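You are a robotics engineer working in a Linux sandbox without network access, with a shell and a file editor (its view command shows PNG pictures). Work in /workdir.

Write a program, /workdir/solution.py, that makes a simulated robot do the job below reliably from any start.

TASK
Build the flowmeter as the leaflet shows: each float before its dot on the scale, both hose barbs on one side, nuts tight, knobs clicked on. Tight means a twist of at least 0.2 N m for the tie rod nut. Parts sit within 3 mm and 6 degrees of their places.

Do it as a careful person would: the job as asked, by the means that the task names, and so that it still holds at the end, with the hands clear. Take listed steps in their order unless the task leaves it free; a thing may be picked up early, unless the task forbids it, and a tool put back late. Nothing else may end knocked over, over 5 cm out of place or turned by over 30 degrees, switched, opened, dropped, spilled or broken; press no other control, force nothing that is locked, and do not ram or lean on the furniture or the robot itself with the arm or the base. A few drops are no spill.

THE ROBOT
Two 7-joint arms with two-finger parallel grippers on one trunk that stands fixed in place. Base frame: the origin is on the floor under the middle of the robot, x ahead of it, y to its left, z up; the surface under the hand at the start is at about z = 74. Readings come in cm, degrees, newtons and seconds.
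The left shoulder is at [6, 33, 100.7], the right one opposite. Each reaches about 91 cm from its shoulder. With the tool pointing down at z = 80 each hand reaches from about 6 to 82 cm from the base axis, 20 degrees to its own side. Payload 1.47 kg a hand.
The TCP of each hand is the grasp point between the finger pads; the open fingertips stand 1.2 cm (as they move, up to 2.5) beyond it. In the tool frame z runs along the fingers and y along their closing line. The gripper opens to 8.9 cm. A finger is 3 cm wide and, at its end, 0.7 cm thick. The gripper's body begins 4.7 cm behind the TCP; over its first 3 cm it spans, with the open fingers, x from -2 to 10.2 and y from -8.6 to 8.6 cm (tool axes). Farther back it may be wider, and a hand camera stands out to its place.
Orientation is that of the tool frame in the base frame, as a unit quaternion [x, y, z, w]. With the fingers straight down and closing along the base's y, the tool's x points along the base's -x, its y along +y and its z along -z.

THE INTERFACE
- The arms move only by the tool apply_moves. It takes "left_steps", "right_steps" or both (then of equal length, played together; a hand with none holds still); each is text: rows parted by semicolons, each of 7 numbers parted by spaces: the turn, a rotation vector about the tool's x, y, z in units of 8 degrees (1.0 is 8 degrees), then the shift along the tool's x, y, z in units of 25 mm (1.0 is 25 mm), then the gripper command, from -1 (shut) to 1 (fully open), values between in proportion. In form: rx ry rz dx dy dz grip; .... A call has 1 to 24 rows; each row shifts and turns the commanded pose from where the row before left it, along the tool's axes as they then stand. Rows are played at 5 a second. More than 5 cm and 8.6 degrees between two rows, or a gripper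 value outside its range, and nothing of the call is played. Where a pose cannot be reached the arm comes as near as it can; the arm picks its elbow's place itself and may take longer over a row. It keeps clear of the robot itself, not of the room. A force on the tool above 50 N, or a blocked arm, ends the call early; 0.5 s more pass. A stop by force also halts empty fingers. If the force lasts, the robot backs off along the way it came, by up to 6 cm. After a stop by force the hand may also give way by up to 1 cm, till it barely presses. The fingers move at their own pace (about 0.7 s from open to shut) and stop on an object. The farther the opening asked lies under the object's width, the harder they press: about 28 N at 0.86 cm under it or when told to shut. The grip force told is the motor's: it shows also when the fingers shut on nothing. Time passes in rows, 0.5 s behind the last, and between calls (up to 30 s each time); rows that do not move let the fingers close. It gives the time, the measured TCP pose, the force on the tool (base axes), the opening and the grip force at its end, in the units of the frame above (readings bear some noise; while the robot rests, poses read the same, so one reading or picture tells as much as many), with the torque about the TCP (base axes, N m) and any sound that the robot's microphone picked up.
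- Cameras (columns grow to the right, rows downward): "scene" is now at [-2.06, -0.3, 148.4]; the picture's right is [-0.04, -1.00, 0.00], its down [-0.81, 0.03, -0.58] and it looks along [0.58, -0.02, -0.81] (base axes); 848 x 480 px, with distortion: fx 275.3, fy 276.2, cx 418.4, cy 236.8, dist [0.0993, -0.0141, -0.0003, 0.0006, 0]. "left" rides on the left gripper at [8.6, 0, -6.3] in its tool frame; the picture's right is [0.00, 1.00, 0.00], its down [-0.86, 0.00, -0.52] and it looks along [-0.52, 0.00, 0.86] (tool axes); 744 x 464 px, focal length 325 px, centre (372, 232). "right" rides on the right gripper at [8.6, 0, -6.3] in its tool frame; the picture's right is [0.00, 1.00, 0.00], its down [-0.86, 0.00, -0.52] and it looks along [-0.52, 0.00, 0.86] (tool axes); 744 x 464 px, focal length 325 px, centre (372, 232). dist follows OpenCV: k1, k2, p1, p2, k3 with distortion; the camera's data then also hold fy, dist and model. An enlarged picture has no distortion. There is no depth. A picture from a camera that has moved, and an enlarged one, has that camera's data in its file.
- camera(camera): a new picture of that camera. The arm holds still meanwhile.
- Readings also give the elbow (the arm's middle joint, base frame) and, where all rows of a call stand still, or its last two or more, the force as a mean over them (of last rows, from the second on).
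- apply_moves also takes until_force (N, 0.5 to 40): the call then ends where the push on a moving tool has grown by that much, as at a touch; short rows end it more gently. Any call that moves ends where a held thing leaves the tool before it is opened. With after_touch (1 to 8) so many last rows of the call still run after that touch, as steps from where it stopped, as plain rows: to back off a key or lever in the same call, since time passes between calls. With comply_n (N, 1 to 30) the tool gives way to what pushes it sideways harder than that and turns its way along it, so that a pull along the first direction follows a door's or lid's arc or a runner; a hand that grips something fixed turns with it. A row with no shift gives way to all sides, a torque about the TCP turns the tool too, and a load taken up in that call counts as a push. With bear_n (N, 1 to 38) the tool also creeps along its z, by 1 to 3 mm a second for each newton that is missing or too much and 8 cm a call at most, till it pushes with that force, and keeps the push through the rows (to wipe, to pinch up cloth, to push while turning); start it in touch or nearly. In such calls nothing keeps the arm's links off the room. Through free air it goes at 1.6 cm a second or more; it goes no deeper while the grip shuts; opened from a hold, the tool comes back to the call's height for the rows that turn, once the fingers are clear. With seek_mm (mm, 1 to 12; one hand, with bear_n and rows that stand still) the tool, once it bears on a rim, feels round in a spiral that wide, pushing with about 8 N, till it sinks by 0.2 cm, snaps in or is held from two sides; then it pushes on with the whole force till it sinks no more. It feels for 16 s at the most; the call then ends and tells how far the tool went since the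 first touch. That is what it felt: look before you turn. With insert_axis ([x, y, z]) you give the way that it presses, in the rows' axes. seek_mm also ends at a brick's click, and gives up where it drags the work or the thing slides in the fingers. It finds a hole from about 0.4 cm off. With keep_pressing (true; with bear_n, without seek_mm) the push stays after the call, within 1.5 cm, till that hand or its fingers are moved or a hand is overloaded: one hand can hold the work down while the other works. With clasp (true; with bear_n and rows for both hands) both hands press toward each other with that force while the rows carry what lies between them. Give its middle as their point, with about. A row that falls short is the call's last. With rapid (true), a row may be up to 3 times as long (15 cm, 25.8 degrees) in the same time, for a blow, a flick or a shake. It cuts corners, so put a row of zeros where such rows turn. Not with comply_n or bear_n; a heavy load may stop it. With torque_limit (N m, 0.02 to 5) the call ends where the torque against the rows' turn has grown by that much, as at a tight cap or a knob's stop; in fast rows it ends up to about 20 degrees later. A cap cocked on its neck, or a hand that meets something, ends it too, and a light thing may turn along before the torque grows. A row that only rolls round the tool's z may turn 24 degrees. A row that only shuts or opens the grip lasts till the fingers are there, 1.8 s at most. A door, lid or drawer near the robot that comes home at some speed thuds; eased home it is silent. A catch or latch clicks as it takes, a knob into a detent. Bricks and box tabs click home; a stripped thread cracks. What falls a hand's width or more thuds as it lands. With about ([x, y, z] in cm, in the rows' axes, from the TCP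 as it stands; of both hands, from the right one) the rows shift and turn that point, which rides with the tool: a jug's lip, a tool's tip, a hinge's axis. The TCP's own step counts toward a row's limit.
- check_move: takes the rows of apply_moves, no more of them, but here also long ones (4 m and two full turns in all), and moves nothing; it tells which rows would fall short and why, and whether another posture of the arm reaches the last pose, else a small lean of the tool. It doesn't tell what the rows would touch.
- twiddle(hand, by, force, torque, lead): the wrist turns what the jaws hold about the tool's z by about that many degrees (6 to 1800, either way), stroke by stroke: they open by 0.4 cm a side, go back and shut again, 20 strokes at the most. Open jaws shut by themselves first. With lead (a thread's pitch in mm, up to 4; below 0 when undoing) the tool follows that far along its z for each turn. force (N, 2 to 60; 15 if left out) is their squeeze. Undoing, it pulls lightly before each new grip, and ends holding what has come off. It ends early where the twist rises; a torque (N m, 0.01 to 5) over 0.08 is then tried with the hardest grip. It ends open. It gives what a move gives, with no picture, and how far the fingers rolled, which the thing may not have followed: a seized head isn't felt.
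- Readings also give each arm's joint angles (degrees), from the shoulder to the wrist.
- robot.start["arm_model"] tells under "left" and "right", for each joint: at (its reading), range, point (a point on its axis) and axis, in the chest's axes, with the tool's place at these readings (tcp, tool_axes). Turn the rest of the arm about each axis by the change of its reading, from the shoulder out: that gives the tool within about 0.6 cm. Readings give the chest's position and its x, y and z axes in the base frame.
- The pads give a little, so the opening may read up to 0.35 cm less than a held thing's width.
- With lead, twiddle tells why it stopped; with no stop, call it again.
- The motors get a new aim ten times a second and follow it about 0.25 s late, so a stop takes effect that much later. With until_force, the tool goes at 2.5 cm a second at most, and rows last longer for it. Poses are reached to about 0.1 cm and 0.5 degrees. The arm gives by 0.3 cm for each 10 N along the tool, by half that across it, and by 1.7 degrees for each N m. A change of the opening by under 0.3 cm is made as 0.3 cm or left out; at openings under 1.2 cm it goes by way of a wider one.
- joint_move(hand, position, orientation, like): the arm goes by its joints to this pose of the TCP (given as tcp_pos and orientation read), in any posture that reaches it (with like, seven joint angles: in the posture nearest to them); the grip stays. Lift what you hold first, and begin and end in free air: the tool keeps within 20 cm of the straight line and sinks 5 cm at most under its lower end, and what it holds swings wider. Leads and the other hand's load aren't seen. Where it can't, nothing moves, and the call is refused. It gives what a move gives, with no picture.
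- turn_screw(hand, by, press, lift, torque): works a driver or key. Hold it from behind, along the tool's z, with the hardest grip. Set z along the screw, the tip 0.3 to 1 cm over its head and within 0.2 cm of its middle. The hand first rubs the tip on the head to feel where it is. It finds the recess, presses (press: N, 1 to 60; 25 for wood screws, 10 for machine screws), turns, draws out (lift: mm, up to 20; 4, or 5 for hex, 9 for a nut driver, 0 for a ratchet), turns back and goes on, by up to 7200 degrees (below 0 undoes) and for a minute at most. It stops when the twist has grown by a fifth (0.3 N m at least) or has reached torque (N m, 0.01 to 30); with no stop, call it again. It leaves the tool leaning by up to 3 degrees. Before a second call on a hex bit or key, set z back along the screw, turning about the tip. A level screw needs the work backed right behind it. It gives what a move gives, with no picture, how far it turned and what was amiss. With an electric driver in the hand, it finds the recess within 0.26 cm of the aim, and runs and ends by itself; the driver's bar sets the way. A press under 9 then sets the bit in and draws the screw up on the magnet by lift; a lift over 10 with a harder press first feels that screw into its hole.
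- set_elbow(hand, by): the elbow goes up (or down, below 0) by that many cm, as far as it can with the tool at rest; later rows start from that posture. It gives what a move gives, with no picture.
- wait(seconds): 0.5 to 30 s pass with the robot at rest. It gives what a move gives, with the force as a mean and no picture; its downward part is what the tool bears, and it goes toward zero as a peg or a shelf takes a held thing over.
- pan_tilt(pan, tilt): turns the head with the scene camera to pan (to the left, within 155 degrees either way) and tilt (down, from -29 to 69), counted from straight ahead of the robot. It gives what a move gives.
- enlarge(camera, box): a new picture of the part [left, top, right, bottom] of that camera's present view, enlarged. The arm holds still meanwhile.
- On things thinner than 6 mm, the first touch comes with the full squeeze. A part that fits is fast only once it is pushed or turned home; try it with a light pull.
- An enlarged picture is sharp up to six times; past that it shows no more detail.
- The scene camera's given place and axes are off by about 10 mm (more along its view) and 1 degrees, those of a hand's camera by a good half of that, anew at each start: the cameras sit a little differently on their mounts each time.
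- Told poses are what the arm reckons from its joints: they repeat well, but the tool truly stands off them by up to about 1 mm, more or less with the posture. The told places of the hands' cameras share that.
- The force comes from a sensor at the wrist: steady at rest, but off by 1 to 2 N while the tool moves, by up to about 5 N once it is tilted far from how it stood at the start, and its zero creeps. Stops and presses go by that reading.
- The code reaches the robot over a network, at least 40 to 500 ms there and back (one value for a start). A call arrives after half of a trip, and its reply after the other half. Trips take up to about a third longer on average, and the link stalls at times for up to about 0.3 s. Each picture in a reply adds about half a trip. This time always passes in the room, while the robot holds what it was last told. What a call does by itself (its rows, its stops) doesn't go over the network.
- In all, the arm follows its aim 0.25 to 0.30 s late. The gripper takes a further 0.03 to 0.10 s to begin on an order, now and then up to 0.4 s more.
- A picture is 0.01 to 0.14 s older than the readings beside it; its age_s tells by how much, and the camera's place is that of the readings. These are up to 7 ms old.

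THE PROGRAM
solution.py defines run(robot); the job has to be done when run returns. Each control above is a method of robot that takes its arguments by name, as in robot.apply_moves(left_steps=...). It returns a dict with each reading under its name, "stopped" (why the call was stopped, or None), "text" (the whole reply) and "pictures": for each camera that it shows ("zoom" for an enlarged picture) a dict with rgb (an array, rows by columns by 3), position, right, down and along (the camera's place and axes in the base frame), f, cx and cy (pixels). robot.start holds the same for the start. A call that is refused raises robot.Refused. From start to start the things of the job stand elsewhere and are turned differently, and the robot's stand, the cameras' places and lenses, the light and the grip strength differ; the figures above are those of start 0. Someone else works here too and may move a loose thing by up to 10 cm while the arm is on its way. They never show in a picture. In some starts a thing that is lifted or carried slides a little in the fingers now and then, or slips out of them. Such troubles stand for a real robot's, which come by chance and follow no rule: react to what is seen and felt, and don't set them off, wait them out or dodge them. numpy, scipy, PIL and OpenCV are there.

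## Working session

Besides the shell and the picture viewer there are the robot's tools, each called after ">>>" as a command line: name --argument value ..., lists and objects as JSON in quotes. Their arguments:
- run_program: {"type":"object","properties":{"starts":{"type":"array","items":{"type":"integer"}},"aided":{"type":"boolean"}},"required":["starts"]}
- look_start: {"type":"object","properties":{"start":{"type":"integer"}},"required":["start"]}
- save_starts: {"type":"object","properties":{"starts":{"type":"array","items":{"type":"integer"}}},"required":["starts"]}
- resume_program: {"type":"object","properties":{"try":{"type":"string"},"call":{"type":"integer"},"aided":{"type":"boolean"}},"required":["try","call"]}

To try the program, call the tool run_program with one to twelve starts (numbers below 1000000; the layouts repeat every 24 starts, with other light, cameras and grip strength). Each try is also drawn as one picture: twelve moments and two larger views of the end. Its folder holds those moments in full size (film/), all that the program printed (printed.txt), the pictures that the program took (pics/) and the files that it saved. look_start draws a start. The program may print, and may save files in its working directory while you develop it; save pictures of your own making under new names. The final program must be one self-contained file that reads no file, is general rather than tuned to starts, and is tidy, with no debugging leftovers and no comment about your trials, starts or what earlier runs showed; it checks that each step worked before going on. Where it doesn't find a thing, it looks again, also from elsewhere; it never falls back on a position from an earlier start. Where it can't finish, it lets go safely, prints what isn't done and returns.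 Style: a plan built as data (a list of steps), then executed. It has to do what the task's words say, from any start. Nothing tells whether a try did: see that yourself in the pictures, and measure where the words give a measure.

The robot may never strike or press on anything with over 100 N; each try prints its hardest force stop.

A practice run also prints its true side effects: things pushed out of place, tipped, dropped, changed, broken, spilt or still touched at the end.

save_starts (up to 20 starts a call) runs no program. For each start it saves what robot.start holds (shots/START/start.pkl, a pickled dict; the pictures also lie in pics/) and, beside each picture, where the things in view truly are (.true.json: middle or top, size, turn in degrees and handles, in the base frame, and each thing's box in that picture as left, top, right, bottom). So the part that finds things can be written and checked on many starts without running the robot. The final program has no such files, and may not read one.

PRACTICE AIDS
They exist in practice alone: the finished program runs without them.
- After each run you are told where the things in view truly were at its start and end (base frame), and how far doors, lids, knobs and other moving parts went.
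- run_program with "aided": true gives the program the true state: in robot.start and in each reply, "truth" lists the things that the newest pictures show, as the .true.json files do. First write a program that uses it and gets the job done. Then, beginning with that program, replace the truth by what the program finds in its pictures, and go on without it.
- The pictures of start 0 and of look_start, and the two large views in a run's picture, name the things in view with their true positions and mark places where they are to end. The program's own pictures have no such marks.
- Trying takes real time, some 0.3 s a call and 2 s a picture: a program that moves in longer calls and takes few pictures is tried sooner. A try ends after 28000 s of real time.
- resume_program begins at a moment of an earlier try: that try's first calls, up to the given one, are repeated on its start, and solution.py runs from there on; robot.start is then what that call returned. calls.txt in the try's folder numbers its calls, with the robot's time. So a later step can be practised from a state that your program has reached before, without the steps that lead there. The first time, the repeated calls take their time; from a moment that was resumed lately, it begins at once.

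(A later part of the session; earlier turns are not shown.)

```bash
cd /workdir; cat src/07*.py src/08*.py
```

```text
# ---------------------------------------------------------------- the arms

class Link:
    """The robot's controls, its latest readings and the sounds that it has heard."""

    def __init__(self, robot):
        self.robot, self.readings, self.sounds = robot, dict(robot.start), ""

    def call(self, control, **arguments):
        try:
            reply = getattr(self.robot, control)(**arguments)
        except self.robot.Refused as refusal:
            raise Setback(f"{control} was refused: {refusal}") from refusal
        self.readings.update(reply)
        self.sounds += str(reply.get("heard", ""))
        return reply

    @property
    def time(self):
        return self.readings["time_s"]

    def clicked(self):
        return "snap" in self.sounds or "click" in self.sounds


class Arm:
    """One arm with its gripper and camera."""

    def __init__(self, link, side):
        self.link, self.side = link, side
        start = link.readings
        self.chain = Chain(start["arm_model"][side],
                           frame(start["chest position"], np.transpose(start["chest axes"])))
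        self.mount, self.table, self.lens = MOUNT, None, None
        self.aim, self.opening = self.pose, FULL_OPENING  # what it was last told
        self.load = None       # the thing in the fingers, posed in the tool frame
        self.tries = 0         # how often the load has been taken to a seat
        self.in_doubt = False  # whether the load may hang far from how it is thought to
        self.perch = None      # the height from which the hand went down to work
        self.parked = False

    def read(self, name):
        return np.array(self.link.readings[f"{self.side}_{name}"], float)

    @property
    def pose(self):
        return frame(self.read("tcp_pos"), Rotation.from_quat(self.read("orientation")).as_matrix())

    @property
    def posture(self):
        return self.read("joint angles")

    @property
    def width(self):
        return float(self.read("width"))

    def holds(self, kind):
        """Whether the fingers have stopped on a thing of that kind's width."""
        return kind.width - min(0.35, kind.width / 2) < self.width < kind.width + 0.25

    def play(self, targets, **options):
        """Moves by one row to each target. Tells why it was stopped, if it was."""
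        for first in range(0, len(targets), 24):
            rows = []
            for target in targets[first:first + 24]:
                change, self.aim = inverse(self.aim) @ target, target
                row = *rotation_vector(change) / 8, *change[:3, 3] / 2.5, 2 * self.opening / FULL_OPENING - 1
                rows.append(" ".join(f"{number:.6f}" for number in row))
            try:
                stopped = self.link.call("apply_moves", **{f"{self.side}_steps": ";".join(rows)}, **options)["stopped"]
            except Setback:
                self.aim = self.pose
                raise
            if stopped:
                self.aim = self.pose
                return stopped
        return None

    def rows_along(self, poses, step):
        """Evenly spaced targets from the present aim through the poses."""
        poses = [self.aim, *poses]
        marks = np.cumsum([0] + [max(np.divide(apart(a, b), (step, 8))) + 1e-9 for a, b in zip(poses, poses[1:])])
        places = np.interp(spaced(0, marks[-1], 1)[1:], marks, np.arange(len(poses)))
        return [between(poses[k], poses[k + 1], place - k)
                for place, k in zip(places, np.minimum(places.astype(int), len(poses) - 2))]

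    def follow(self, *legs, step=4.5):
        """Moves through free air along legs of poses, with a short halt at each corner."""
        start, targets = self.aim, []
        for leg in legs:
            if len(leg) > 1 or max(np.divide(apart(self.aim, leg[0]), (0.05, 0.3))) > 1:
                targets += [self.aim] * bool(targets) + self.rows_along(leg, step)
                self.aim = targets[-1]
        self.aim = start
        stopped = self.play(targets)
        goal, self.aim = self.aim, self.pose
        if not stopped and 0.7 < apart(goal, self.pose)[0] < 4 and np.linalg.norm(self.read("force")) < 8:
            stopped, self.aim = self.feel(goal, 6, 0.3), self.pose
        distance, angle = apart(goal, self.pose)
        if stopped or distance > 0.7 or angle > 3:
            raise Setback(f"the {self.side} hand did not arrive: {stopped or 'it fell short'}")

    def rise(self, height):
        self.follow([shift(z=height) @ self.aim], step=0.6)

    def back_off(self):
        """Lifts the hand straight up to where it came down from."""
        perch, self.perch = self.perch, None
        if perch and perch > self.aim[2, 3]:
            self.rise(perch - self.aim[2, 3])

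    def settle(self, goal, point):
        """Goes to a pose, and trims what is left of the error at a point that rides with the tool."""
        self.follow([goal], step=1.5)
        for _ in range(3):
            error = carry(goal, point) - carry(self.pose, point)
            if np.linalg.norm(error[:2]) < 0.055:
                break
            self.play([shift(*error[:2]) @ self.aim])

    def feel(self, goal, force, step):
        """Moves until the push on the tool has grown by that force. Tells whether it did."""
        return bool(self.play(self.rows_along([goal], step), until_force=force))

    def grip(self, opening):
        self.opening = opening
        self.play([self.aim])

    def raise_elbow(self):
        """Brings the elbow back up if it has wandered to a side."""
        if abs(self.posture[2]) > 30:
            self.link.call("set_elbow", hand=self.side, by=25)
            self.aim = self.pose

    def camera_at(self, pose):
        return Camera(pose @ self.mount, *self.lens)

    def snap(self, point=None, span=None):
        """A picture: the whole of the camera's view, or enlarged to show span cm around a point."""
        if point is None:
            picture = Picture(self.link.call("camera", camera=self.side)["pictures"][self.side], self.table)
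            self.table, self.lens = picture.table, (picture.f, picture.centre, picture.size)
            return picture
        camera = self.camera_at(self.pose)
        half = camera.size * np.clip(span * camera.scale(point) / camera.size[1], 1 / 6, 1) / 2
        middle = np.clip(camera.project(point), half, camera.size - half)
        box = [int(round(edge)) for edge in (*(middle - half), *(middle + half))]
        return Picture(self.link.call("enlarge", camera=self.side, box=box)["pictures"]["zoom"], self.table)

    def look(self, point=None, span=None):
        """A new view, with the fingers in its way."""
        picture = self.snap(point, span)
        return View(picture, self.pose @ self.mount, [(fingers(round(self.width, 2)), self.pose)])

    def held(self):
        """The load as a list of (shape, pose) pairs."""
        return [(self.load.kind.shape, self.pose @ self.load.pose)] if self.load else []

    def calibrate(self):
        """Finds how the camera sits on the hand from the look of the fingers. Gives a wide view, taken first."""
        wide, pose, width = self.snap(), self.pose, self.width
        self.mount, _ = calibrate([(wide, width)])
        for opening in (3.5, 2.5, 4.5):
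            self.grip(opening)
            close = self.snap(carry(self.pose, 1.2 * Z), 5.5)
            self.mount, support = calibrate([(wide, width), (close, self.width)])
            if support > 0.6:
                return View(wide, pose @ self.mount, [(fingers(width), pose)])
        self.mount = MOUNT
        raise Setback(f"the {self.side} camera does not show the fingers clearly")


# ---------------------------------------------------------------- moving about, and looking for things

HIGH = TABLE + 32
NEARBY = spaced(-2, 2, 0.2)


class Cell:
    """The two arms at the bench. One of them works while the other is parked."""

    def __init__(self, robot):
        self.link = Link(robot)
        self.arms = [Arm(self.link, side) for side in ("left", "right")]
        self.bench = Bench()
        self.planner = Planner(self.bench, self.arms)
        self.ahead = robot.start["head pan, tilt"][0]
        self.watch = None  # where the latest work was done
        self.missed = set()  # the kinds of which one has been searched for in vain

    def carriers(self):
        return [arm for arm in self.arms if arm.load]

    def travel(self, arm, goal, opening=None):
        """Takes a hand to a pose by a free way, once the other one is parked. An empty one gets that opening."""
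        for other in self.arms:
            if other is not arm:
                self.park(other)
        arm.parked, arm.perch = False, None
        self.move_over(arm, goal, arm.opening if arm.load or opening is None else opening)
        arm.perch = goal[2, 3]

    def move_over(self, arm, goal, opening):
        space = self.planner.space()
        distance, angle = apart(arm.aim, goal)
        widest = arm.load.kind.width if arm.load else max(opening, arm.opening)
        if distance < 2.5 and angle < 9 and space.under_way(goal, widest, arm.load) > 0.3:
            arm.opening = opening
            arm.follow([goal], step=1.5)
            return
        arm.raise_elbow()
        legs = arm.load and low_route(space, arm, goal) or plan_route(space, arm, goal, widest)
        log("route", len(legs[1]), [round(leg[-1][2, 3] - TABLE, 1) for leg in legs]) if arm.load else None  # DEV
        arm.opening = opening
        arm.follow(*legs, step=2.0 if arm.load else 4.5)

    def park(self, arm):
        if not arm.parked:
            bearing = self.ahead + 80 * np.sign(arm.chain.shoulder[1])
            spot = flat(*arm.chain.shoulder[:2], HIGH, bearing) @ shift(42) @ turn(X, 180)
            self.move_over(arm, spot, arm.opening)
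            arm.parked = True

    def viewpoints(self, arm):
        """Poses over the table from which the hand's camera looks down."""
        poses = np.array([flat(*arm.chain.shoulder[:2], height, bearing) @ shift(reach) @ turn(Y, -lean) @ turn(X, 180)
                          for bearing, reach, lean, height in grid(range(-120, 121, 15), (28, 40, 52, 64), (10, 40),
                                                                   [HIGH])])
        poses = poses[self.bench.inland(poses[:, :3, 3] + 22 * unit(poses[:, :3, 0] * (1, 1, 0))) > 0]
        return poses[arm.chain.solve(poses)[1] < 1.5] if len(poses) else poses

    def survey(self, done, near=None, views=(), limit=7):
        """Looks at the table from one place after another, most of all near a point, until done(views) holds."""
        views, cells = list(views), GROUND.reshape(*GROUND_SHAPE, 3)[::4, ::4].reshape(-1, 3)
        for count in range(limit + 1):
            if views:
                self.bench.update(views)
            if (result := done(views)) or count == limit:
                return result
            reach = np.min([np.linalg.norm((cells - arm.chain.shoulder)[:, :2], axis=1) for arm in self.arms], axis=0)
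            worth = (reach < 88) * np.clip(1 + self.bench.inland(cells) / 12, 0, 1)
            if near is not None:
                worth *= 0.01 + np.exp(-0.5 * (np.linalg.norm((cells - near)[:, :2], axis=1) / 12) ** 2)
            for view in views:
                seen = view.lookup(view.colours, cells) * (view.scale(cells) > 5)
                worth *= np.select([seen == TAN, seen > 0], [0.05, 0.5], 1)
            options = []
            for arm in self.carriers() or self.arms:
                clear = ~arm.camera_at(np.eye(4)).silhouette([(fingers(1.5), np.eye(4))], 10)
                for pose in self.viewpoints(arm):
                    camera = arm.camera_at(pose)
                    gain = worth @ (camera.lookup(clear, cells) * np.clip(camera.scale(cells) - 5, 0, 3))
                    fresh = all(np.linalg.norm(camera.eye - view.eye) > 9 for view in views)
                    options.append((gain * fresh * (1 - 0.2 * arm.parked), arm, pose))
            _, arm, pose = max(options, key=lambda option: option[0], default=(0, None, None))
            if arm is None:
                raise Setback("the table is not in sight")
            self.travel(arm, pose, 1.5)
            views.append(arm.look().behind(arm.held()))

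    def look_at(self, arm, point, suits=None):
        """A wide view from near a point, and from another side than the earlier ones."""
        self.planner.shunned.append(self.planner.lookout(arm, point, suits))
        self.travel(arm, self.planner.shunned[-1], 2.5)
        return arm.look()

    def study(self, kind, view, point):
        """Measures from two more sides a fallen round part that a view shows toward a point. Gives it, or None."""
        arm, (colour, height), close = self.planner.nearest_arm(point), kind.beacon, []
        for reach in (height, 0):
            back, earlier = view.eye - point, view
            points = point + grid(NEARBY, NEARBY, spaced(-2.5, 2.5 + reach, 0.2)) @ [X, Y, back / back[2]]
            focus = np.maximum(points.mean(0), (-np.inf, -np.inf, TABLE + height))
            view = self.look_at(arm, focus, lambda ways: angle_between(ways, back) > 30)
            point = crossing([earlier, view], colour, self.bench.decoys(kind), points)
            if point is None:
                return None
            close.append(arm.look(point, 7 if kind.colour else 24))
        others = placed(thing for thing in self.bench.near(point) if thing.on or not thing.kind.colour)
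        found = fit_fallen([view.behind(others) for view in close], kind, point)
        log("study", kind.name, found, carry(found.pose, kind.shape.middle), round(angle_between(found.pose[:3, 2], Z)), told(self, kind))  # DEV
        return self.bench.add_fallen(kind, found.pose) if found.support > 0.6 else None

    def trace(self, kind):
        """Looks from side after side for a plate or the block around its last pose, until two fits agree."""
        last, views, before = self.bench.last[kind], [], None
        spot = np.append(carry(last, kind.shape.middle)[:2], TABLE + 18)
        arm = self.planner.nearest_arm(spot)
        for count in range(7):
            views.append(self.look_at(arm, spot, lambda ways: np.all(
                [angle_between(ways, back) > 30 for back in [-Z] + [view.eye - spot for view in views[-2:]]], axis=0)))
            if kind in PLATES:
                views[-1].picture.heed_chill()
            landmarks = placed(thing for thing in self.bench.near(spot - 15 * Z) if thing.kind in LARGE and not thing.lost)
            found = count > 1 and fit_tumbled(trued(views, arm.mount, landmarks)[-5:], kind, last, self.bench)
            log("trace", kind.name, found, found and carry(found.pose, kind.shape.middle), found and (round(angle_between(found.pose[:3, 2], Z)), round(heading_of(found.pose[:3, 0]))), told(self, kind)) if count > 1 else None  # DEV
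            if found and found.support > 0.54:
                if before and max(np.divide(apart(before.pose, found.pose), (0.6, 5))) < 1:
                    return self.bench.add_fallen(kind, found.pose)
                spot[:2], before = carry(found.pose, kind.shape.middle)[:2], found
        return None

    def search(self, kind, limit=7):
        """Looks for one more thing of a kind, first where the latest work was done. Gives it, or None."""
        if kind in (*PLATES, BLOCK) and not self.carriers():
            self.bench.forget(*(thing for thing in self.bench.things if thing.kind is kind and thing.fallen))
            with suppress(Setback):
                if kind in self.bench.last and not self.bench.one(kind) and (thing := self.trace(kind)):
                    return thing
        known, tried, near = self.bench.loose(kind), [], self.watch
        among_things = kind.round and near is not None and not self.carriers()

        def found(views):
            loose = self.bench.loose(kind)
            if len(loose) > len(known):
                return next(thing for thing in loose if thing not in known)
            points = self.bench.suspects(views[-1], kind) if among_things and views else []
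            points = [point for point in points if all(np.linalg.norm(point - other) > 2.5 for other in tried)]
            for point in sorted(points, key=lambda point: np.linalg.norm((point - near)[:2]))[:2]:
                tried.append(point)
                with suppress(Setback):
                    if thing := self.study(kind, views[-1], point):
                        return thing
            return None

        views = []
        if among_things:
            with suppress(Setback):
                views.append(self.look_at(self.planner.nearest_arm(near), np.append(near[:2], TABLE + 14)))
        return self.survey(found, near, views, limit)

    def accounted_for(self, kind):
        """Whether all things of a kind are known: loose, in a hand or built in."""
        return self.bench.count(kind) + sum(arm.load.kind is kind for arm in self.carriers()) >= STOCK[kind]

    def need(self, kind):
        """The loose things of a kind, searched for if none is known."""
        if not self.bench.loose(kind) and not self.search(kind):
            self.bench.forget(*(thing for thing in self.bench.things if thing.lost and thing.kind in (*SMALL, BLOCK)))
            raise Setback(f"no {kind.name} is to be found")
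        return self.bench.loose(kind)

    def refit(self, thing, views, doubt=FLAT_DOUBT, pivot=None):
        """Measures a large thing anew in close views. If they do not show it there, it counts as lost."""
        others = [other for other in self.bench.near(thing.middle) if thing not in (other, other.on)]
        views, shape = [view.behind(placed(others)) for view in views], self.bench.whole(thing)
        level = flat(*thing.pose[:2, 3], TABLE, heading_of(thing.pose[:3, 0]))
        found = prefer(*(fit(views, shape, guess, doubt, (0, 0, 0.15, 0.25, 0.25, 0), pivot, tries=2)
                         for guess in (level, thing.pose)), 0)
        log("refit", thing.kind.name, found, inverse(thing.pose) @ found.pose)  # DEV
        if found.support < 0.45 or found.tested < 100:
            thing.lost = True
            raise Setback(f"the {thing.kind.name} is not where it was")
        self.bench.move(thing, found.pose)

    def neighbours(self, thing):
        """What a thing stands on and what else stands there, as (shape, pose) pairs."""
        return placed(other for other in self.bench.things if other is not thing and thing.on in (other, other.on))

    def inspect(self, arm, thing):
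        """Measures a thing from above before it is taken. Gives it as it is now known."""
        kind = thing.kind
        if kind.colour and not thing.on and not thing.fallen:
            return self.identify(arm, thing)
        if kind in PLATES and thing.fallen:
            return thing
        wide = arm.look()
        if thing.on or not (kind.round or thing.fallen):
            self.refit(thing.on or thing, [wide])
        if kind.round or thing.fallen:
            others, top = self.neighbours(thing), carry(thing.pose, kind.zone[1] * Z)
            found = fit([wide.behind(others), arm.look(top, 6).behind(others)], kind.shape, thing.pose,
                        (0.5, 0.5, 0, 0, 0, 0), (0, 0, 0.05, 1.5, 1.5, 2 * thing.fallen), frame(thing.middle))
            log("inspect", kind.name, found, inverse(thing.pose) @ found.pose)  # DEV
            if found.support < 0.55:
                self.bench.forget(thing)
                raise Setback(f"the {kind.name} is not where it was")
            thing.pose = found.pose
        return thing

    def identify(self, arm, thing):
        """Tells which small part on the bare table is under the hand, and how it rests."""
        view, middle = arm.look(thing.middle, 11), thing.middle
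        seen = [(other, hull) for other, hull in self.bench.note_small(view)
                if other.kind.colour == thing.kind.colour and np.linalg.norm(other.middle - middle) < 4]
        if seen:
            other, hull = min(seen, key=lambda pair: np.linalg.norm(pair[0].middle - middle))
            kind, found = examine(view, other, hull)
            log("examine", kind and kind.name, found, found and found.pose, told(self, thing.kind))  # DEV
            if found and found.support > 0.65:
                other.kind, other.pose = kind, found.pose
                return other
        self.bench.forget(*self.bench.small_at(middle))
        if fallen := self.study(thing.kind, view, middle):
            return fallen
        self.bench.things.append(replace(thing, lost=True))
        raise Setback(f"the {thing.kind.name} is not where it was")
```

```bash
cd /workdir; sed -n 262,402p src/06*.py
```

```text
def grips(thing, goal, floor=TABLE, aside=0):
    """The ways to hold a thing for a goal, each as (cost, hold, the hand's poses at the start, those at the goal)."""
    kind, starts = thing.kind, spun(thing.kind, thing.pose)
    if kind in PLATES:
        raising = -np.sign(thing.pose[2, 1]) * np.unique(np.maximum(slant(thing) - np.array([45, 60]), 0))
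        starts = np.array([thing.pose @ turn(X, roll) for roll in (raising if thing.fallen else (0, -4.5, 4.5))])
    for flip, pitch in grid((0,) if kind.round else (0, 180), np.arange(-180, 180, 7.5)):
        facing = turn(Z, flip) @ turn(Y, 180 + pitch)
        begin, end = starts[lean_of(starts @ facing) < 65], goal.poses[lean_of(goal.poses @ facing) < goal.lean]
        if not len(begin) or not len(end):
            continue
        hold, length = best_hold(kind, pitch, aside, [(begin[0] @ turn(Z, flip), floor, np.inf),
                                                      (end[0] @ turn(Z, flip), goal.level, goal.rim)])
        for offset in kind.offsets if length > 0.28 else ():
            held = hold @ turn(Z, flip) @ shift(-offset)
            if BODY.distance(carry(held, kind.shape.cloud)).min() > 0.5:
                cost = 2 * max(0, 1 - length) + 0.1 * abs(offset)
                yield cost, held, begin @ inverse(held), end @ inverse(held)


def plan_route(space, arm, goal, opening):
    """Legs, each a list of poses, that take the hand from where it is to the goal: up, across and down."""
    def gap(pose):
        return space.under_way(pose, opening, arm.load)

    def climb(pose, posture, height):
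        """A pose at that height that is reached in a straight line, and its posture."""
        rise, need = max(0.0, height - pose[2, 3]), np.clip(gap(pose) - 0.35, 0.05, 1.2) if gap(pose) > 0.1 else -np.inf
        vias = np.array([shift(*offset, rise) @ pose for offset in SIDESTEPS])
        postures, strain = arm.chain.solve(vias, posture)
        for index in np.argsort(strain + np.linalg.norm(SIDESTEPS, axis=1) / 2)[:min(12, np.isfinite(strain).sum())]:
            shares = spaced(0, 1, 1.5 / (apart(pose, vias[index])[0] + 1e-3))[1:]
            if gap(vias[index]) > 2 and all(gap(between(pose, vias[index], share)) > need for share in shares):
                return vias[index], postures[index]
        return None

    end, strain = arm.chain.solve(goal)
    if np.isinf(strain[0]):
        raise Setback("a pose is out of reach")
    lowest = max(goal[2, 3], arm.aim[2, 3]) if arm.load else TABLE + ROD_TOP + 5
    for height in lowest + np.array([0, 2, 4, 6, 8, 11, 14, 17, 21, 26]):
        up, down = climb(arm.aim, arm.posture, height), climb(goal, end[0], height)
        if not up or not down:
            continue
        postures = up[1] + spaced(0, 1, 3 / (np.abs(down[1] - up[1]).max() + 1))[1:, None] * (down[1] - up[1])
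        across = list(arm.chain.forward(postures)[0])[:-1]
        if all(gap(pose) > 2 for pose in across) and all(space.arm_gap(arm.chain, q) > 2 for q in postures[::3]):
            return [[up[0]], across + [down[0]], [goal]]
    raise Setback("there is no free way for the hand")


def cheapest_way(spots, tolls, start, end):
    """A smooth line over some of the spots from start to end, along which the tolls add up to the least."""
    tree = cKDTree(spots)
    links = tree.sparse_distance_matrix(tree, 4.6 * CELL, output_type="coo_matrix")
    links.data *= tolls[links.row] + tolls[links.col]
    first, last = tree.query([start, end])[1]
    way, onward = [first], dijkstra(links, indices=last, return_predecessors=True)[1]
    while onward[way[-1]] >= 0:
        way.append(onward[way[-1]])
    corners = np.vstack([start, spots[way[1:-1]], end])
    marks = np.append(0, np.cumsum(np.linalg.norm(np.diff(corners, axis=0), axis=1)))
    line = np.column_stack([np.interp(np.linspace(0, marks[-1], 100), marks, values) for values in corners.T])
    padded = np.pad(line, ((99, 99), (0, 0)), "reflect", reflect_type="odd")
    return gaussian_filter1d(padded, 150 / max(marks[-1], 6), axis=0)[99:-99]


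def low_route(space, arm, goal):
    """Legs that carry a load low and over bare table, where it takes least harm if it slips. None if there are none."""
    chain, start, end = arm.chain, arm.aim[:3, 3] * (1, 1, 0), goal[:3, 3] * (1, 1, 0)
    final, strain = chain.solve(goal)
    if np.isinf(strain[0]) or np.linalg.norm(end - start) < 4:
        return None
    postures = np.linspace(arm.posture, final[0], 200)
    swing = chain.forward(postures)[0]
    load = carry(arm.load.pose, arm.load.kind.shape.cloud)
    points = np.vstack([load, fingers(arm.load.kind.width).cloud, BODY.cloud])

    def distances(spots):
        return np.linalg.norm(spots - start, axis=1), np.linalg.norm(spots - end, axis=1)

    def hand_over(spots):
        """For each spot: the hand's pose over it, at height zero, and a posture that is near that."""
        gone, left = distances(spots)
        stage = np.round(199 * np.clip((gone / (gone + left) - 0.12) / 0.68, 0, 1)).astype(int)
        poses = swing[stage]
        veer = heading_of(spots - chain.shoulder) - heading_of(poses[:, :3, 3] - chain.shoulder)
        veer = wrap(veer) * np.minimum(np.minimum(stage, 199 - stage) / 50, 1)
        poses[:, :3, 3] = 0
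        return flats(spots, veer) @ poses, postures[stage]

    spots = GROUND.reshape(*GROUND_SHAPE, 3)[::2, ::2].reshape(-1, 3) * (1, 1, 0)
    spots = spots[sum(distances(spots)) < np.linalg.norm(end - start) + 45]
    poses, wide = hand_over(spots)[0], Relief(space.cloud, 2.5)
    poses[:, 2, 3] = wide.lift(poses, points[np.unique(np.round(points / 2.5), axis=0, return_index=True)[1]])
    wrists = carry(poses, [-WRIST * Z])[:, 0] - chain.shoulder
    tolls = (1 + 0.4 * (poses[:, 2, 3] - poses[:, 2, 3].min()) + 6 * (wide.at(spots) > TABLE + 0.5)
             + (np.maximum(14 - space.bench.inland(spots), 0) / 4) ** 2
             + (np.maximum(np.linalg.norm(wrists, axis=1) - FULL_STRETCH + 7, 0) / 1.5) ** 2
             + (np.maximum(28 - np.linalg.norm(wrists[:, :2], axis=1), 0) / 2) ** 2)
    line = cheapest_way(spots, tolls, start, end)
    poses, seeds = hand_over(line)
    heights = Relief(space.cloud, 1.25).lift(poses, points) + 1.5
    heights[[0, -1]] = np.maximum(heights[[0, -1]], (arm.aim[2, 3], goal[2, 3]))
    ramps = 2 * np.linalg.norm(line[1] - line[0]) * np.abs(np.arange(len(line))[:, None] - np.arange(len(line)))
    poses[:, 2, 3] = (heights - ramps).max(1)
    postures, strain = chain.solve(poses, seeds)
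    if np.isinf(strain).any() or np.abs(np.diff(postures, axis=0)).max() > 20 or any(
            space.arm_gap(chain, posture) < 1.5 for posture in postures[::6]):
        return None
    return [[poses[0]], list(poses[1:]), [goal]]


def tow(rod, bearing, length):
    """How the base moves when the rod at x = rod is drawn along a straight way: the rest follows like a trailer."""
    lag = np.degrees(2 * np.arctan(np.tan(np.radians(bearing / 2)) * np.exp(-length / 16.5)))
    return flat(rod, 0, 0, bearing) @ shift(length * np.sign(rod)) @ turn(Z, -lag) @ shift(-rod)


TOW_LENGTHS = np.arange(2, 21, 2)
TOWS = grid(RODS, range(-105, 106, 15), TOW_LENGTHS)
TOW_MOTIONS = np.array([tow(*row) for row in TOWS])
FOOTPRINT = Box((-11, 11), (-5, 5), (-1, 1))


class Planner:
    """Chooses hands, holds and poses. It avoids hand poses near the shunned ones, which have led to setbacks."""

    def __init__(self, bench, arms):
        self.bench, self.arms, self.shunned = bench, arms, []

    def space(self, *without):
        return Space(self.bench, self.arms, without)

    def nearest_arm(self, point):
        return min(self.arms, key=lambda arm: np.linalg.norm(arm.chain.shoulder - point))

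    def transfer(self, thing, goal, asides=(0,)):
        """The best way for one hand to bring a thing to a goal, or None."""
        space, start, end = self.space(thing), Site.of_thing(thing), Site.of_goal(goal, thing.kind)
        foot = max(TABLE, carry(thing.pose, thing.kind.shape.cloud)[:, 2].min())
```

```bash
cd /workdir; sed -n 1,330p src/09*.py
```

```text
# ---------------------------------------------------------------- taking, placing and fastening

SEARCH = ((0, 0), (0.12, 0), (-0.12, 0), (0, 0.12), (0, -0.12), (0.24, 0), (-0.24, 0))
NUT_PITCH_MM, NUT_TORQUE_NM = 1.25, 0.3
PLATE_TILT, PLATE_PLAY = 8.0, 1.3
KNOB_PRESS = 34.0


def hanging(plate, touches, level):
    """How a plate has slid and swung in the fingers, if it just meets a level at each of these poses of the hand."""
    pads, swings = frame((fingertip(plate.kind.width) - 0.7) * Z, plate.pose[:3, :3]), spaced(-30, 30, 0.25)
    poses = pads @ np.array([turn(Y, swing) for swing in swings]) @ inverse(pads) @ plate.pose
    heights = np.array([carry(touch @ poses, plate.kind.shape.corners)[..., 2].min(1) - level for touch in touches])
    best = np.argmin(np.ptp(heights, axis=0) + 1e-3 * np.abs(swings))
    return poses[best] @ shift(z=-heights[:, best].mean())


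class Handler(Cell):
    """Takes things up and puts them down. Whatever goes wrong raises Setback."""

    def fetch(self, things, *planners):
        """Takes one of the things after a close look, by the first planner that finds a transfer. Gives that."""
        def choose(things):
            for planner in planners:
                if transfers := list(filter(None, map(planner, things))):
                    return min(transfers, key=lambda transfer: transfer.cost)
            if kind.round or things[0].fallen:
                self.drag_out(things[0])
            raise Setback(f"there was no way to take the {kind.name} as it lay")

        kind, shunned = things[0].kind, len(self.planner.shunned)
        transfer = choose(things)
        for _ in range(4):
            arm, self.watch = transfer.arm, transfer.thing.middle
            self.planner.shunned.append(transfer.pick)
            self.travel(arm, shift(z=LOOK_HEIGHT) @ transfer.pick, kind.opening)
            thing = self.inspect(arm, transfer.thing)
            del self.planner.shunned[shunned:]
            if thing.kind is not kind:
                raise Setback(f"what seemed a {kind.name} is a {thing.kind.name}")
            transfer = choose([thing])
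            log("plan", transfer)  # DEV
            distance, angle = apart(arm.aim, shift(z=LOOK_HEIGHT) @ transfer.pick)
            if transfer.arm is arm and distance < 2.5 and angle < 17:
                self.grasp(transfer)
                return transfer
        raise Setback(f"no hold on the {kind.name} is settled on")

    def drag(self, thing, stroke):
        """Bears on a thing with the fingertips and drags it. It has then to be found anew."""
        arm = stroke.arm
        log("drag", thing.kind.name, arm.side, stroke.opening, stroke.start, stroke.motions[-1] @ stroke.start)  # DEV
        self.planner.shunned.append(stroke.start)
        self.travel(arm, shift(z=2.5) @ stroke.start, stroke.opening)
        thing.pose = stroke.motions[-1] @ thing.pose
        self.bench.forget(thing)
        self.watch = thing.middle
        if arm.feel(shift(z=-0.8) @ stroke.start, 3, 0.2):
            arm.play(arm.rows_along([motion @ arm.aim for motion in stroke.motions], 0.3),
                     bear_n=3 if thing.kind.round else 6)
            arm.aim, arm.opening = arm.pose, arm.opening + 0.5
        arm.back_off()

    def drag_out(self, thing):
        """Rolls the block upright, or drags a part that cannot be taken toward open ground."""
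        thing.lost = True
        on_its_side = thing.kind is BLOCK and stance_of(thing.pose)
        stroke = on_its_side and self.planner.rolling(thing) or self.planner.dragging(thing)
        if not stroke:
            raise Setback(f"there is no way to get at the {thing.kind.name}")
        self.drag(thing, stroke)

    def move_aside(self, thing, toward, ground):
        """Takes a thing off the ground that is to be kept free."""
        transfer = self.fetch([thing], partial(self.planner.clearing, toward=toward, keep_out=ground))
        self.set_down(transfer.arm, transfer.goal)

    def slide_out(self, plate, goal):
        """Slides a plate that lies flat to the table's edge, stroke by stroke, until its top stands over."""
        plate.pose = laid(plate, spot_of(plate))
        brink = self.planner.brink(plate, goal)
        edge = self.bench.edge_at(brink[:3, 3])
        view = self.look_at(self.planner.nearest_arm(edge[:3, 3]), carry(edge, 6 * Z), lambda ways: ways @ edge[:3, 0] < 0)
        self.bench.note_small(view)
        brink = frame(self.bench.note_rim(view.behind(placed(self.bench.things)), edge) * edge[:3, 0]) @ brink
        log("brink", brink, edge)  # DEV
        for _ in range(12):
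            if max(np.divide(apart(spot_of(plate), brink), (0.7, 7))) < 1:
                return
            way = self.planner.slide_way(plate, brink)
            ground = carry(way[::3], SQUARE).reshape(-1, 3)
            swept = Relief(carry(way[::3], 0.75 * SQUARE + Z).reshape(-1, 3), 0.9)
            if things := [thing for thing in self.bench.things if not thing.on and thing.kind in (*SMALL, BLOCK)
                          and swept.at(carry(thing.pose, thing.kind.shape.cloud)).max() > TABLE]:
                self.move_aside(things[0], plate.middle, ground)
                continue
            stroke = self.planner.sliding(plate, way)
            if not stroke:
                self.drag_out(plate)
                break
            self.drag(plate, stroke)
            self.travel(stroke.arm, shift(z=8) @ stroke.arm.aim)
            view = stroke.arm.look().behind(placed(self.bench.near(plate.middle)))
            view.picture.heed_chill()
            found = fit([view], SLAB, plate.pose, (2.5, 2.5, 0, 0, 0, 15), pivot=spot_of(plate))
            log("slid", found, inverse(spot_of(plate)) @ spot_of(replace(plate, pose=found.pose)), told(self, plate.kind))  # DEV
            if found.support < 0.5:
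                break
            plate = self.bench.add_fallen(plate.kind, found.pose)
        raise Setback(f"the {plate.kind.name} has not come to the table's edge")

    def close_on(self, arm, pose, kind, vias=()):
        """Comes to a pose, straight down or through the vias, and shuts the fingers on a thing of that kind."""
        self.planner.shunned.append(pose)
        opening, vias = arm.opening, vias or [shift(z=arm.perch - pose[2, 3] - 1) @ pose]
        arm.follow(vias[:1], step=1.5)
        if any(arm.feel(via, 6, 0.4) for via in (*vias[1:], pose)):
            raise Setback(f"the fingers met something on their way to the {kind.name}")
        arm.settle(pose, fingertip(kind.width) * Z)
        arm.grip(0.0)
        log("grip", kind.name, arm.width, arm.read("gripper_force"), arm.read("force"))  # DEV
        if not arm.holds(kind):
            arm.grip(opening)
            raise Setback(f"the fingers did not close on the {kind.name}")

    def grasp(self, transfer):
        arm, kind, vias = transfer.arm, transfer.thing.kind, ()
        if kind in PLATES and transfer.thing.fallen:
            arm.opening, vias = scoop(transfer.thing, transfer.pick)
        elif self.planner.space(transfer.thing).at_work(transfer.pick, kind.opening) < 0.4:
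            arm.grip(kind.release)
        if kind is not TUBE or transfer.thing.fallen:
            self.bench.forget(transfer.thing)
        self.close_on(arm, transfer.pick, kind, vias)
        origin = (inverse(arm.pose) @ transfer.pick @ transfer.hold)[:3, 3] * (1, 0, 1)
        arm.load, arm.tries, arm.in_doubt = Thing(kind, frame(origin, transfer.hold[:3, :3])), 0, transfer.thing.fallen
        self.bench.forget(transfer.thing)
        stopped = arm.feel(shift(z=LOOK_HEIGHT if transfer.thing.on else 2.0) @ arm.aim, 15, 0.5)
        self.check_load(arm)
        if stopped:
            self.let_go(arm).on = transfer.thing.on
            raise Setback(f"the {kind.name} does not come away")

    def check_load(self, arm):
        if not arm.holds(arm.load.kind):
            raise Setback(f"the {arm.load.kind.name} has slipped out of the fingers")

    def measure_hold(self, arm, views):
        """Finds how the load sits in the fingers, where it may have slid down. A rubber cup is squashed there."""
        kind, rigid = arm.load.kind, arm.pose @ arm.load.pose
        squash = np.diag([1, (arm.width + 0.03) / (2 * CUP.shape.high[1]), 1, 1]) if kind is CUP else np.eye(4)
        views = [view.behind(placed(thing for thing in self.bench.things if thing.kind is BASE or thing.seat))
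                 for view in views]
        pivot = frame(carry(arm.pose, (fingertip(kind.width) - 0.7) * Z), rigid[:3, :3])

        def search(sunk, along, up, angle, tries):
            found = fit(views, kind.shape, shift(z=-sunk) @ rigid @ squash, (along, 0, up, 0, angle, 0),
                        (0, 0.05, 0, 0.7, 0, 0.3 * (not kind.round)), pivot, tries)
            log("hold", kind.name, found, inverse(rigid @ squash) @ found.pose)  # DEV
            return found

        best = prefer(search(0, 0.3, 0.3, 4, 3), search(0.5, 0.6, 1.0, 8, 6), 0.03)
        if best.support < 0.65:
            best = prefer(best, search(0, 1.0, 1.2, 20, 6), 0.03)
        if best.support < 0.35:
            raise Setback(f"the {kind.name} does not show in the fingers")
        arm.load.pose = inverse(arm.pose) @ best.pose @ inverse(squash)

    def find_mouth(self, base, seat, view):
        """Where the mouth of the cup or tube at a seat is."""
        taker = next(thing for thing in self.bench.riders(base)
                     if thing.kind is seat.into and thing.seat and thing.seat.place[0] == seat.place[0])
        found = fit([view.behind(self.neighbours(taker))], taker.kind.shape, taker.pose, (0.3, 0.3, 0, 0, 0, 0))
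        log("mouth", taker.kind.name, found, inverse(taker.pose) @ found.pose)  # DEV
        if found.support < 0.35:
            raise Setback(f"the {taker.kind.name} does not show in its place")
        return carry(found.pose, taker.kind.shape.high[2] * Z)

    def take_aim(self, arm, goal, target):
        """Holds the load just above its target and measures both. Gives the target as corrected."""
        kind, across = arm.load.kind, target[:3, 1]
        aside = 4.0 * (kind is BLOCK and goal.seat is not None)
        sideways = aside * across * np.sign(across @ (arm.chain.shoulder - target[:3, 3]))
        self.travel(arm, frame(sideways + goal.hover * Z) @ target @ inverse(arm.load.pose))
        self.check_load(arm)
        near_end = 0 if kind.round else (kind.shape.high[0] - 1) * np.sign(arm.load.pose[0, 0])
        views = [arm.look(), arm.look(carry(arm.pose @ arm.load.pose, near_end * X) - sideways / 2, 7 + aside)]
        if kind not in PLATES:
            self.measure_hold(arm, views)
        if goal.seat:
            base, views = self.bench.one(BASE), [view.behind(arm.held()) for view in views]
            on_base = inverse(base.pose) @ target
            self.refit(base, views)
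            target = base.pose @ on_base
            if goal.seat.into in (CUP, TUBE):
                target[:2, 3] = self.find_mouth(base, goal.seat, views[1])[:2]
        return target

    def lead_in(self, arm, goal, target):
        """Starts a plate in its slot, corner first, however it has slid or swung in the fingers. Tells if it did.

        The corner feels for the deck beside the slot, dips into the slot and feels for its end. That tells how the
        plate hangs, so that it can be turned level. In doubt, the other corner feels for the deck as well.
        """
        plate, mouth, half = arm.load, target @ shift(z=goal.entry), arm.load.kind.shape.high[0]
        end = np.sign(carry(inverse(plate.pose), fingertip(0) * Z)[0])
        slot_end = mouth @ shift(end * half)

        def corner():
            return (inverse(slot_end) @ arm.pose @ plate.pose @ shift(end * half))[:3, 3]

        def hold_corner(side, inward, aside, height):
            held = plate.pose @ shift(side * half)
            tilted = mouth @ shift(side * (half - inward), aside, height) @ turn(Y, side * PLATE_TILT)
            arm.settle(tilted @ inverse(held), held[:3, 3])

        def touch(side, height):
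            hold_corner(side, PLATE_PLAY, 0.55 * np.sign(goal.seat.place[1]), height)
            if not arm.feel(shift(z=-height - 2) @ arm.aim, 3, 0.13):
                raise Setback(f"the {plate.kind.name} does not touch the base where it should")
            log("  square", corner(), arm.read("force"))  # DEV
            return arm.pose

        touches = [touch(end, 1.8 + arm.in_doubt)]
        in_doubt, arm.in_doubt = arm.in_doubt or abs(corner()[2]) > 0.4, True
        arm.rise(0.5)
        if in_doubt:
            touches.append(touch(-end, 3.5))
            arm.rise(2.0)
        log("  hangs", inverse(plate.pose) @ hanging(plate, touches, mouth[2, 3]))  # DEV
        plate.pose, play = hanging(plate, touches, mouth[2, 3]), PLATE_PLAY * (1 + in_doubt)
        hold_corner(end, play, 0, 0.4)
        if arm.feel(shift(z=-0.9) @ arm.aim, 3, 0.12):
            log("  lead-in stopped", corner())  # DEV
            return False
        if not arm.feel(frame(2.2 * play * end * slot_end[:3, 0]) @ arm.aim, 2.5, 0.12):
            log("  lead-in found no end", corner())  # DEV
            return False
        log("  lead-in", corner(), end, arm.read("force"), arm.read("moment"))  # DEV
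        beyond, _, depth = corner()
        swung = 0 if in_doubt else np.degrees((beyond - 0.1 * end) / plate.kind.shape.high[2])
        pivot = slot_end @ shift(z=depth)
        if arm.feel(pivot @ turn(Y, -end * PLATE_TILT - swung) @ inverse(pivot) @ arm.aim, 4, 0.15):
            log("  levelling stopped", corner())  # DEV
            return False
        plate.pose = inverse(arm.pose) @ shift(z=pivot[2, 3] - (arm.pose @ plate.pose)[2, 3]) @ arm.pose @ plate.pose
        return True

    def insert(self, arm, goal, target):
        """Feels the load down to the target, giving way where it wedges. Tells whether it got there."""
        tool = target @ inverse(arm.load.pose)
        if np.linalg.norm((tool - arm.aim)[:2, 3]) > 0.6:
            arm.follow([shift(z=goal.hover) @ tool], step=1.5)
        at_rest = arm.read("force")
        if arm.load.kind not in PLATES or not goal.seat:
            arm.settle(shift(z=goal.entry + 0.45) @ tool, arm.load.pose[:3, 3])
        elif not self.lead_in(arm, goal, target):
            return False
        tip = arm.load.pose[:3, 3]
        height = carry(arm.pose, tip)[2] - target[2, 3]
        for _ in range(4):
            arm.feel(shift(z=-height - 0.3 * goal.firm) @ arm.aim, goal.push, 0.12)
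            self.check_load(arm)
            height, push = carry(arm.pose, tip)[2] - target[2, 3], (arm.read("force") - at_rest) * (1, 1, 0)
            log("  felt", carry(arm.pose, tip) - target[:3, 3], arm.read("force") - at_rest)  # DEV
            if height < goal.slack or height > goal.entry - 0.3 or np.linalg.norm(push) < 1:
                break
            arm.play([frame(0.07 * unit(push)) @ arm.aim])
        return height < goal.slack

    def deliver(self, arm, goal):
        """Lowers the load into its place at a goal, and keeps hold of it. Gives the pose that it was aimed at."""
        place = self.planner.placing(arm, goal)
        if place is None:
            raise Setback(f"there is no way to bring the {arm.load.kind.name} to its place")
        self.planner.shunned.append(place)
        target, self.watch = place @ arm.load.pose, place[:3, 3]
        for along, across in SEARCH:
            target = self.take_aim(arm, goal, target)
            if self.insert(arm, goal, frame(along * np.cross(place[:3, 1], Z) + across * place[:3, 1]) @ target):
                return target
            arm.back_off()
        raise Setback(f"the {arm.load.kind.name} does not go in")

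    def let_go(self, arm):
        """Opens the fingers and lifts them clear. Gives the thing as it is thought to stand."""
        thing = Thing(arm.load.kind, arm.pose @ arm.load.pose)
        arm.load = None
        self.bench.things.append(thing)
        arm.grip(thing.kind.release)
        arm.rise(3.0)
        return thing

    def set_down(self, arm, halt):
        self.deliver(arm, halt)
        thing = self.let_go(arm)
        thing.pose = shift(z=TABLE - carry(thing.pose, thing.kind.shape.cloud)[:, 2].min()) @ thing.pose

    def put_away(self, arm):
        """Sets the load down on a free spot, the way up that it is held."""
        held = Thing(arm.load.kind, arm.pose @ arm.load.pose)
        upright = frame(rotation=arm.load.pose[:3, :3])
        for halt in self.planner.halts(held, stance_of(FINGERS_DOWN @ upright), [arm]):
            if self.planner.placing(arm, halt) is not None:
                return self.set_down(arm, halt)
        raise Setback(f"there is no room to put down the {held.kind.name}")

    def free_hands(self):
        """Gets the hands clear after a setback. Gives the kind of the thing that has slipped out, if one has."""
        slipped = None
        for arm in self.arms:
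            if arm.load and not arm.holds(arm.load.kind):
                self.bench.last[arm.load.kind] = arm.pose @ arm.load.pose
                slipped, arm.load, self.watch = arm.load.kind, None, arm.pose[:3, 3]
            arm.back_off()
        for arm in self.carriers():
            if arm.tries != 1 and arm.load.kind not in PLATES:
                self.put_away(arm)
        return slipped

    def find_missing(self, slipped):
        """Looks for what has slipped out, and for whatever else has not yet been searched for in vain."""
        for kind in STOCK:
            if kind is slipped or not (self.accounted_for(kind) or kind in self.missed or self.carriers()):
                self.missed.add(kind)
                with suppress(Setback):
                    if self.search(kind):
                        self.missed.remove(kind)
```

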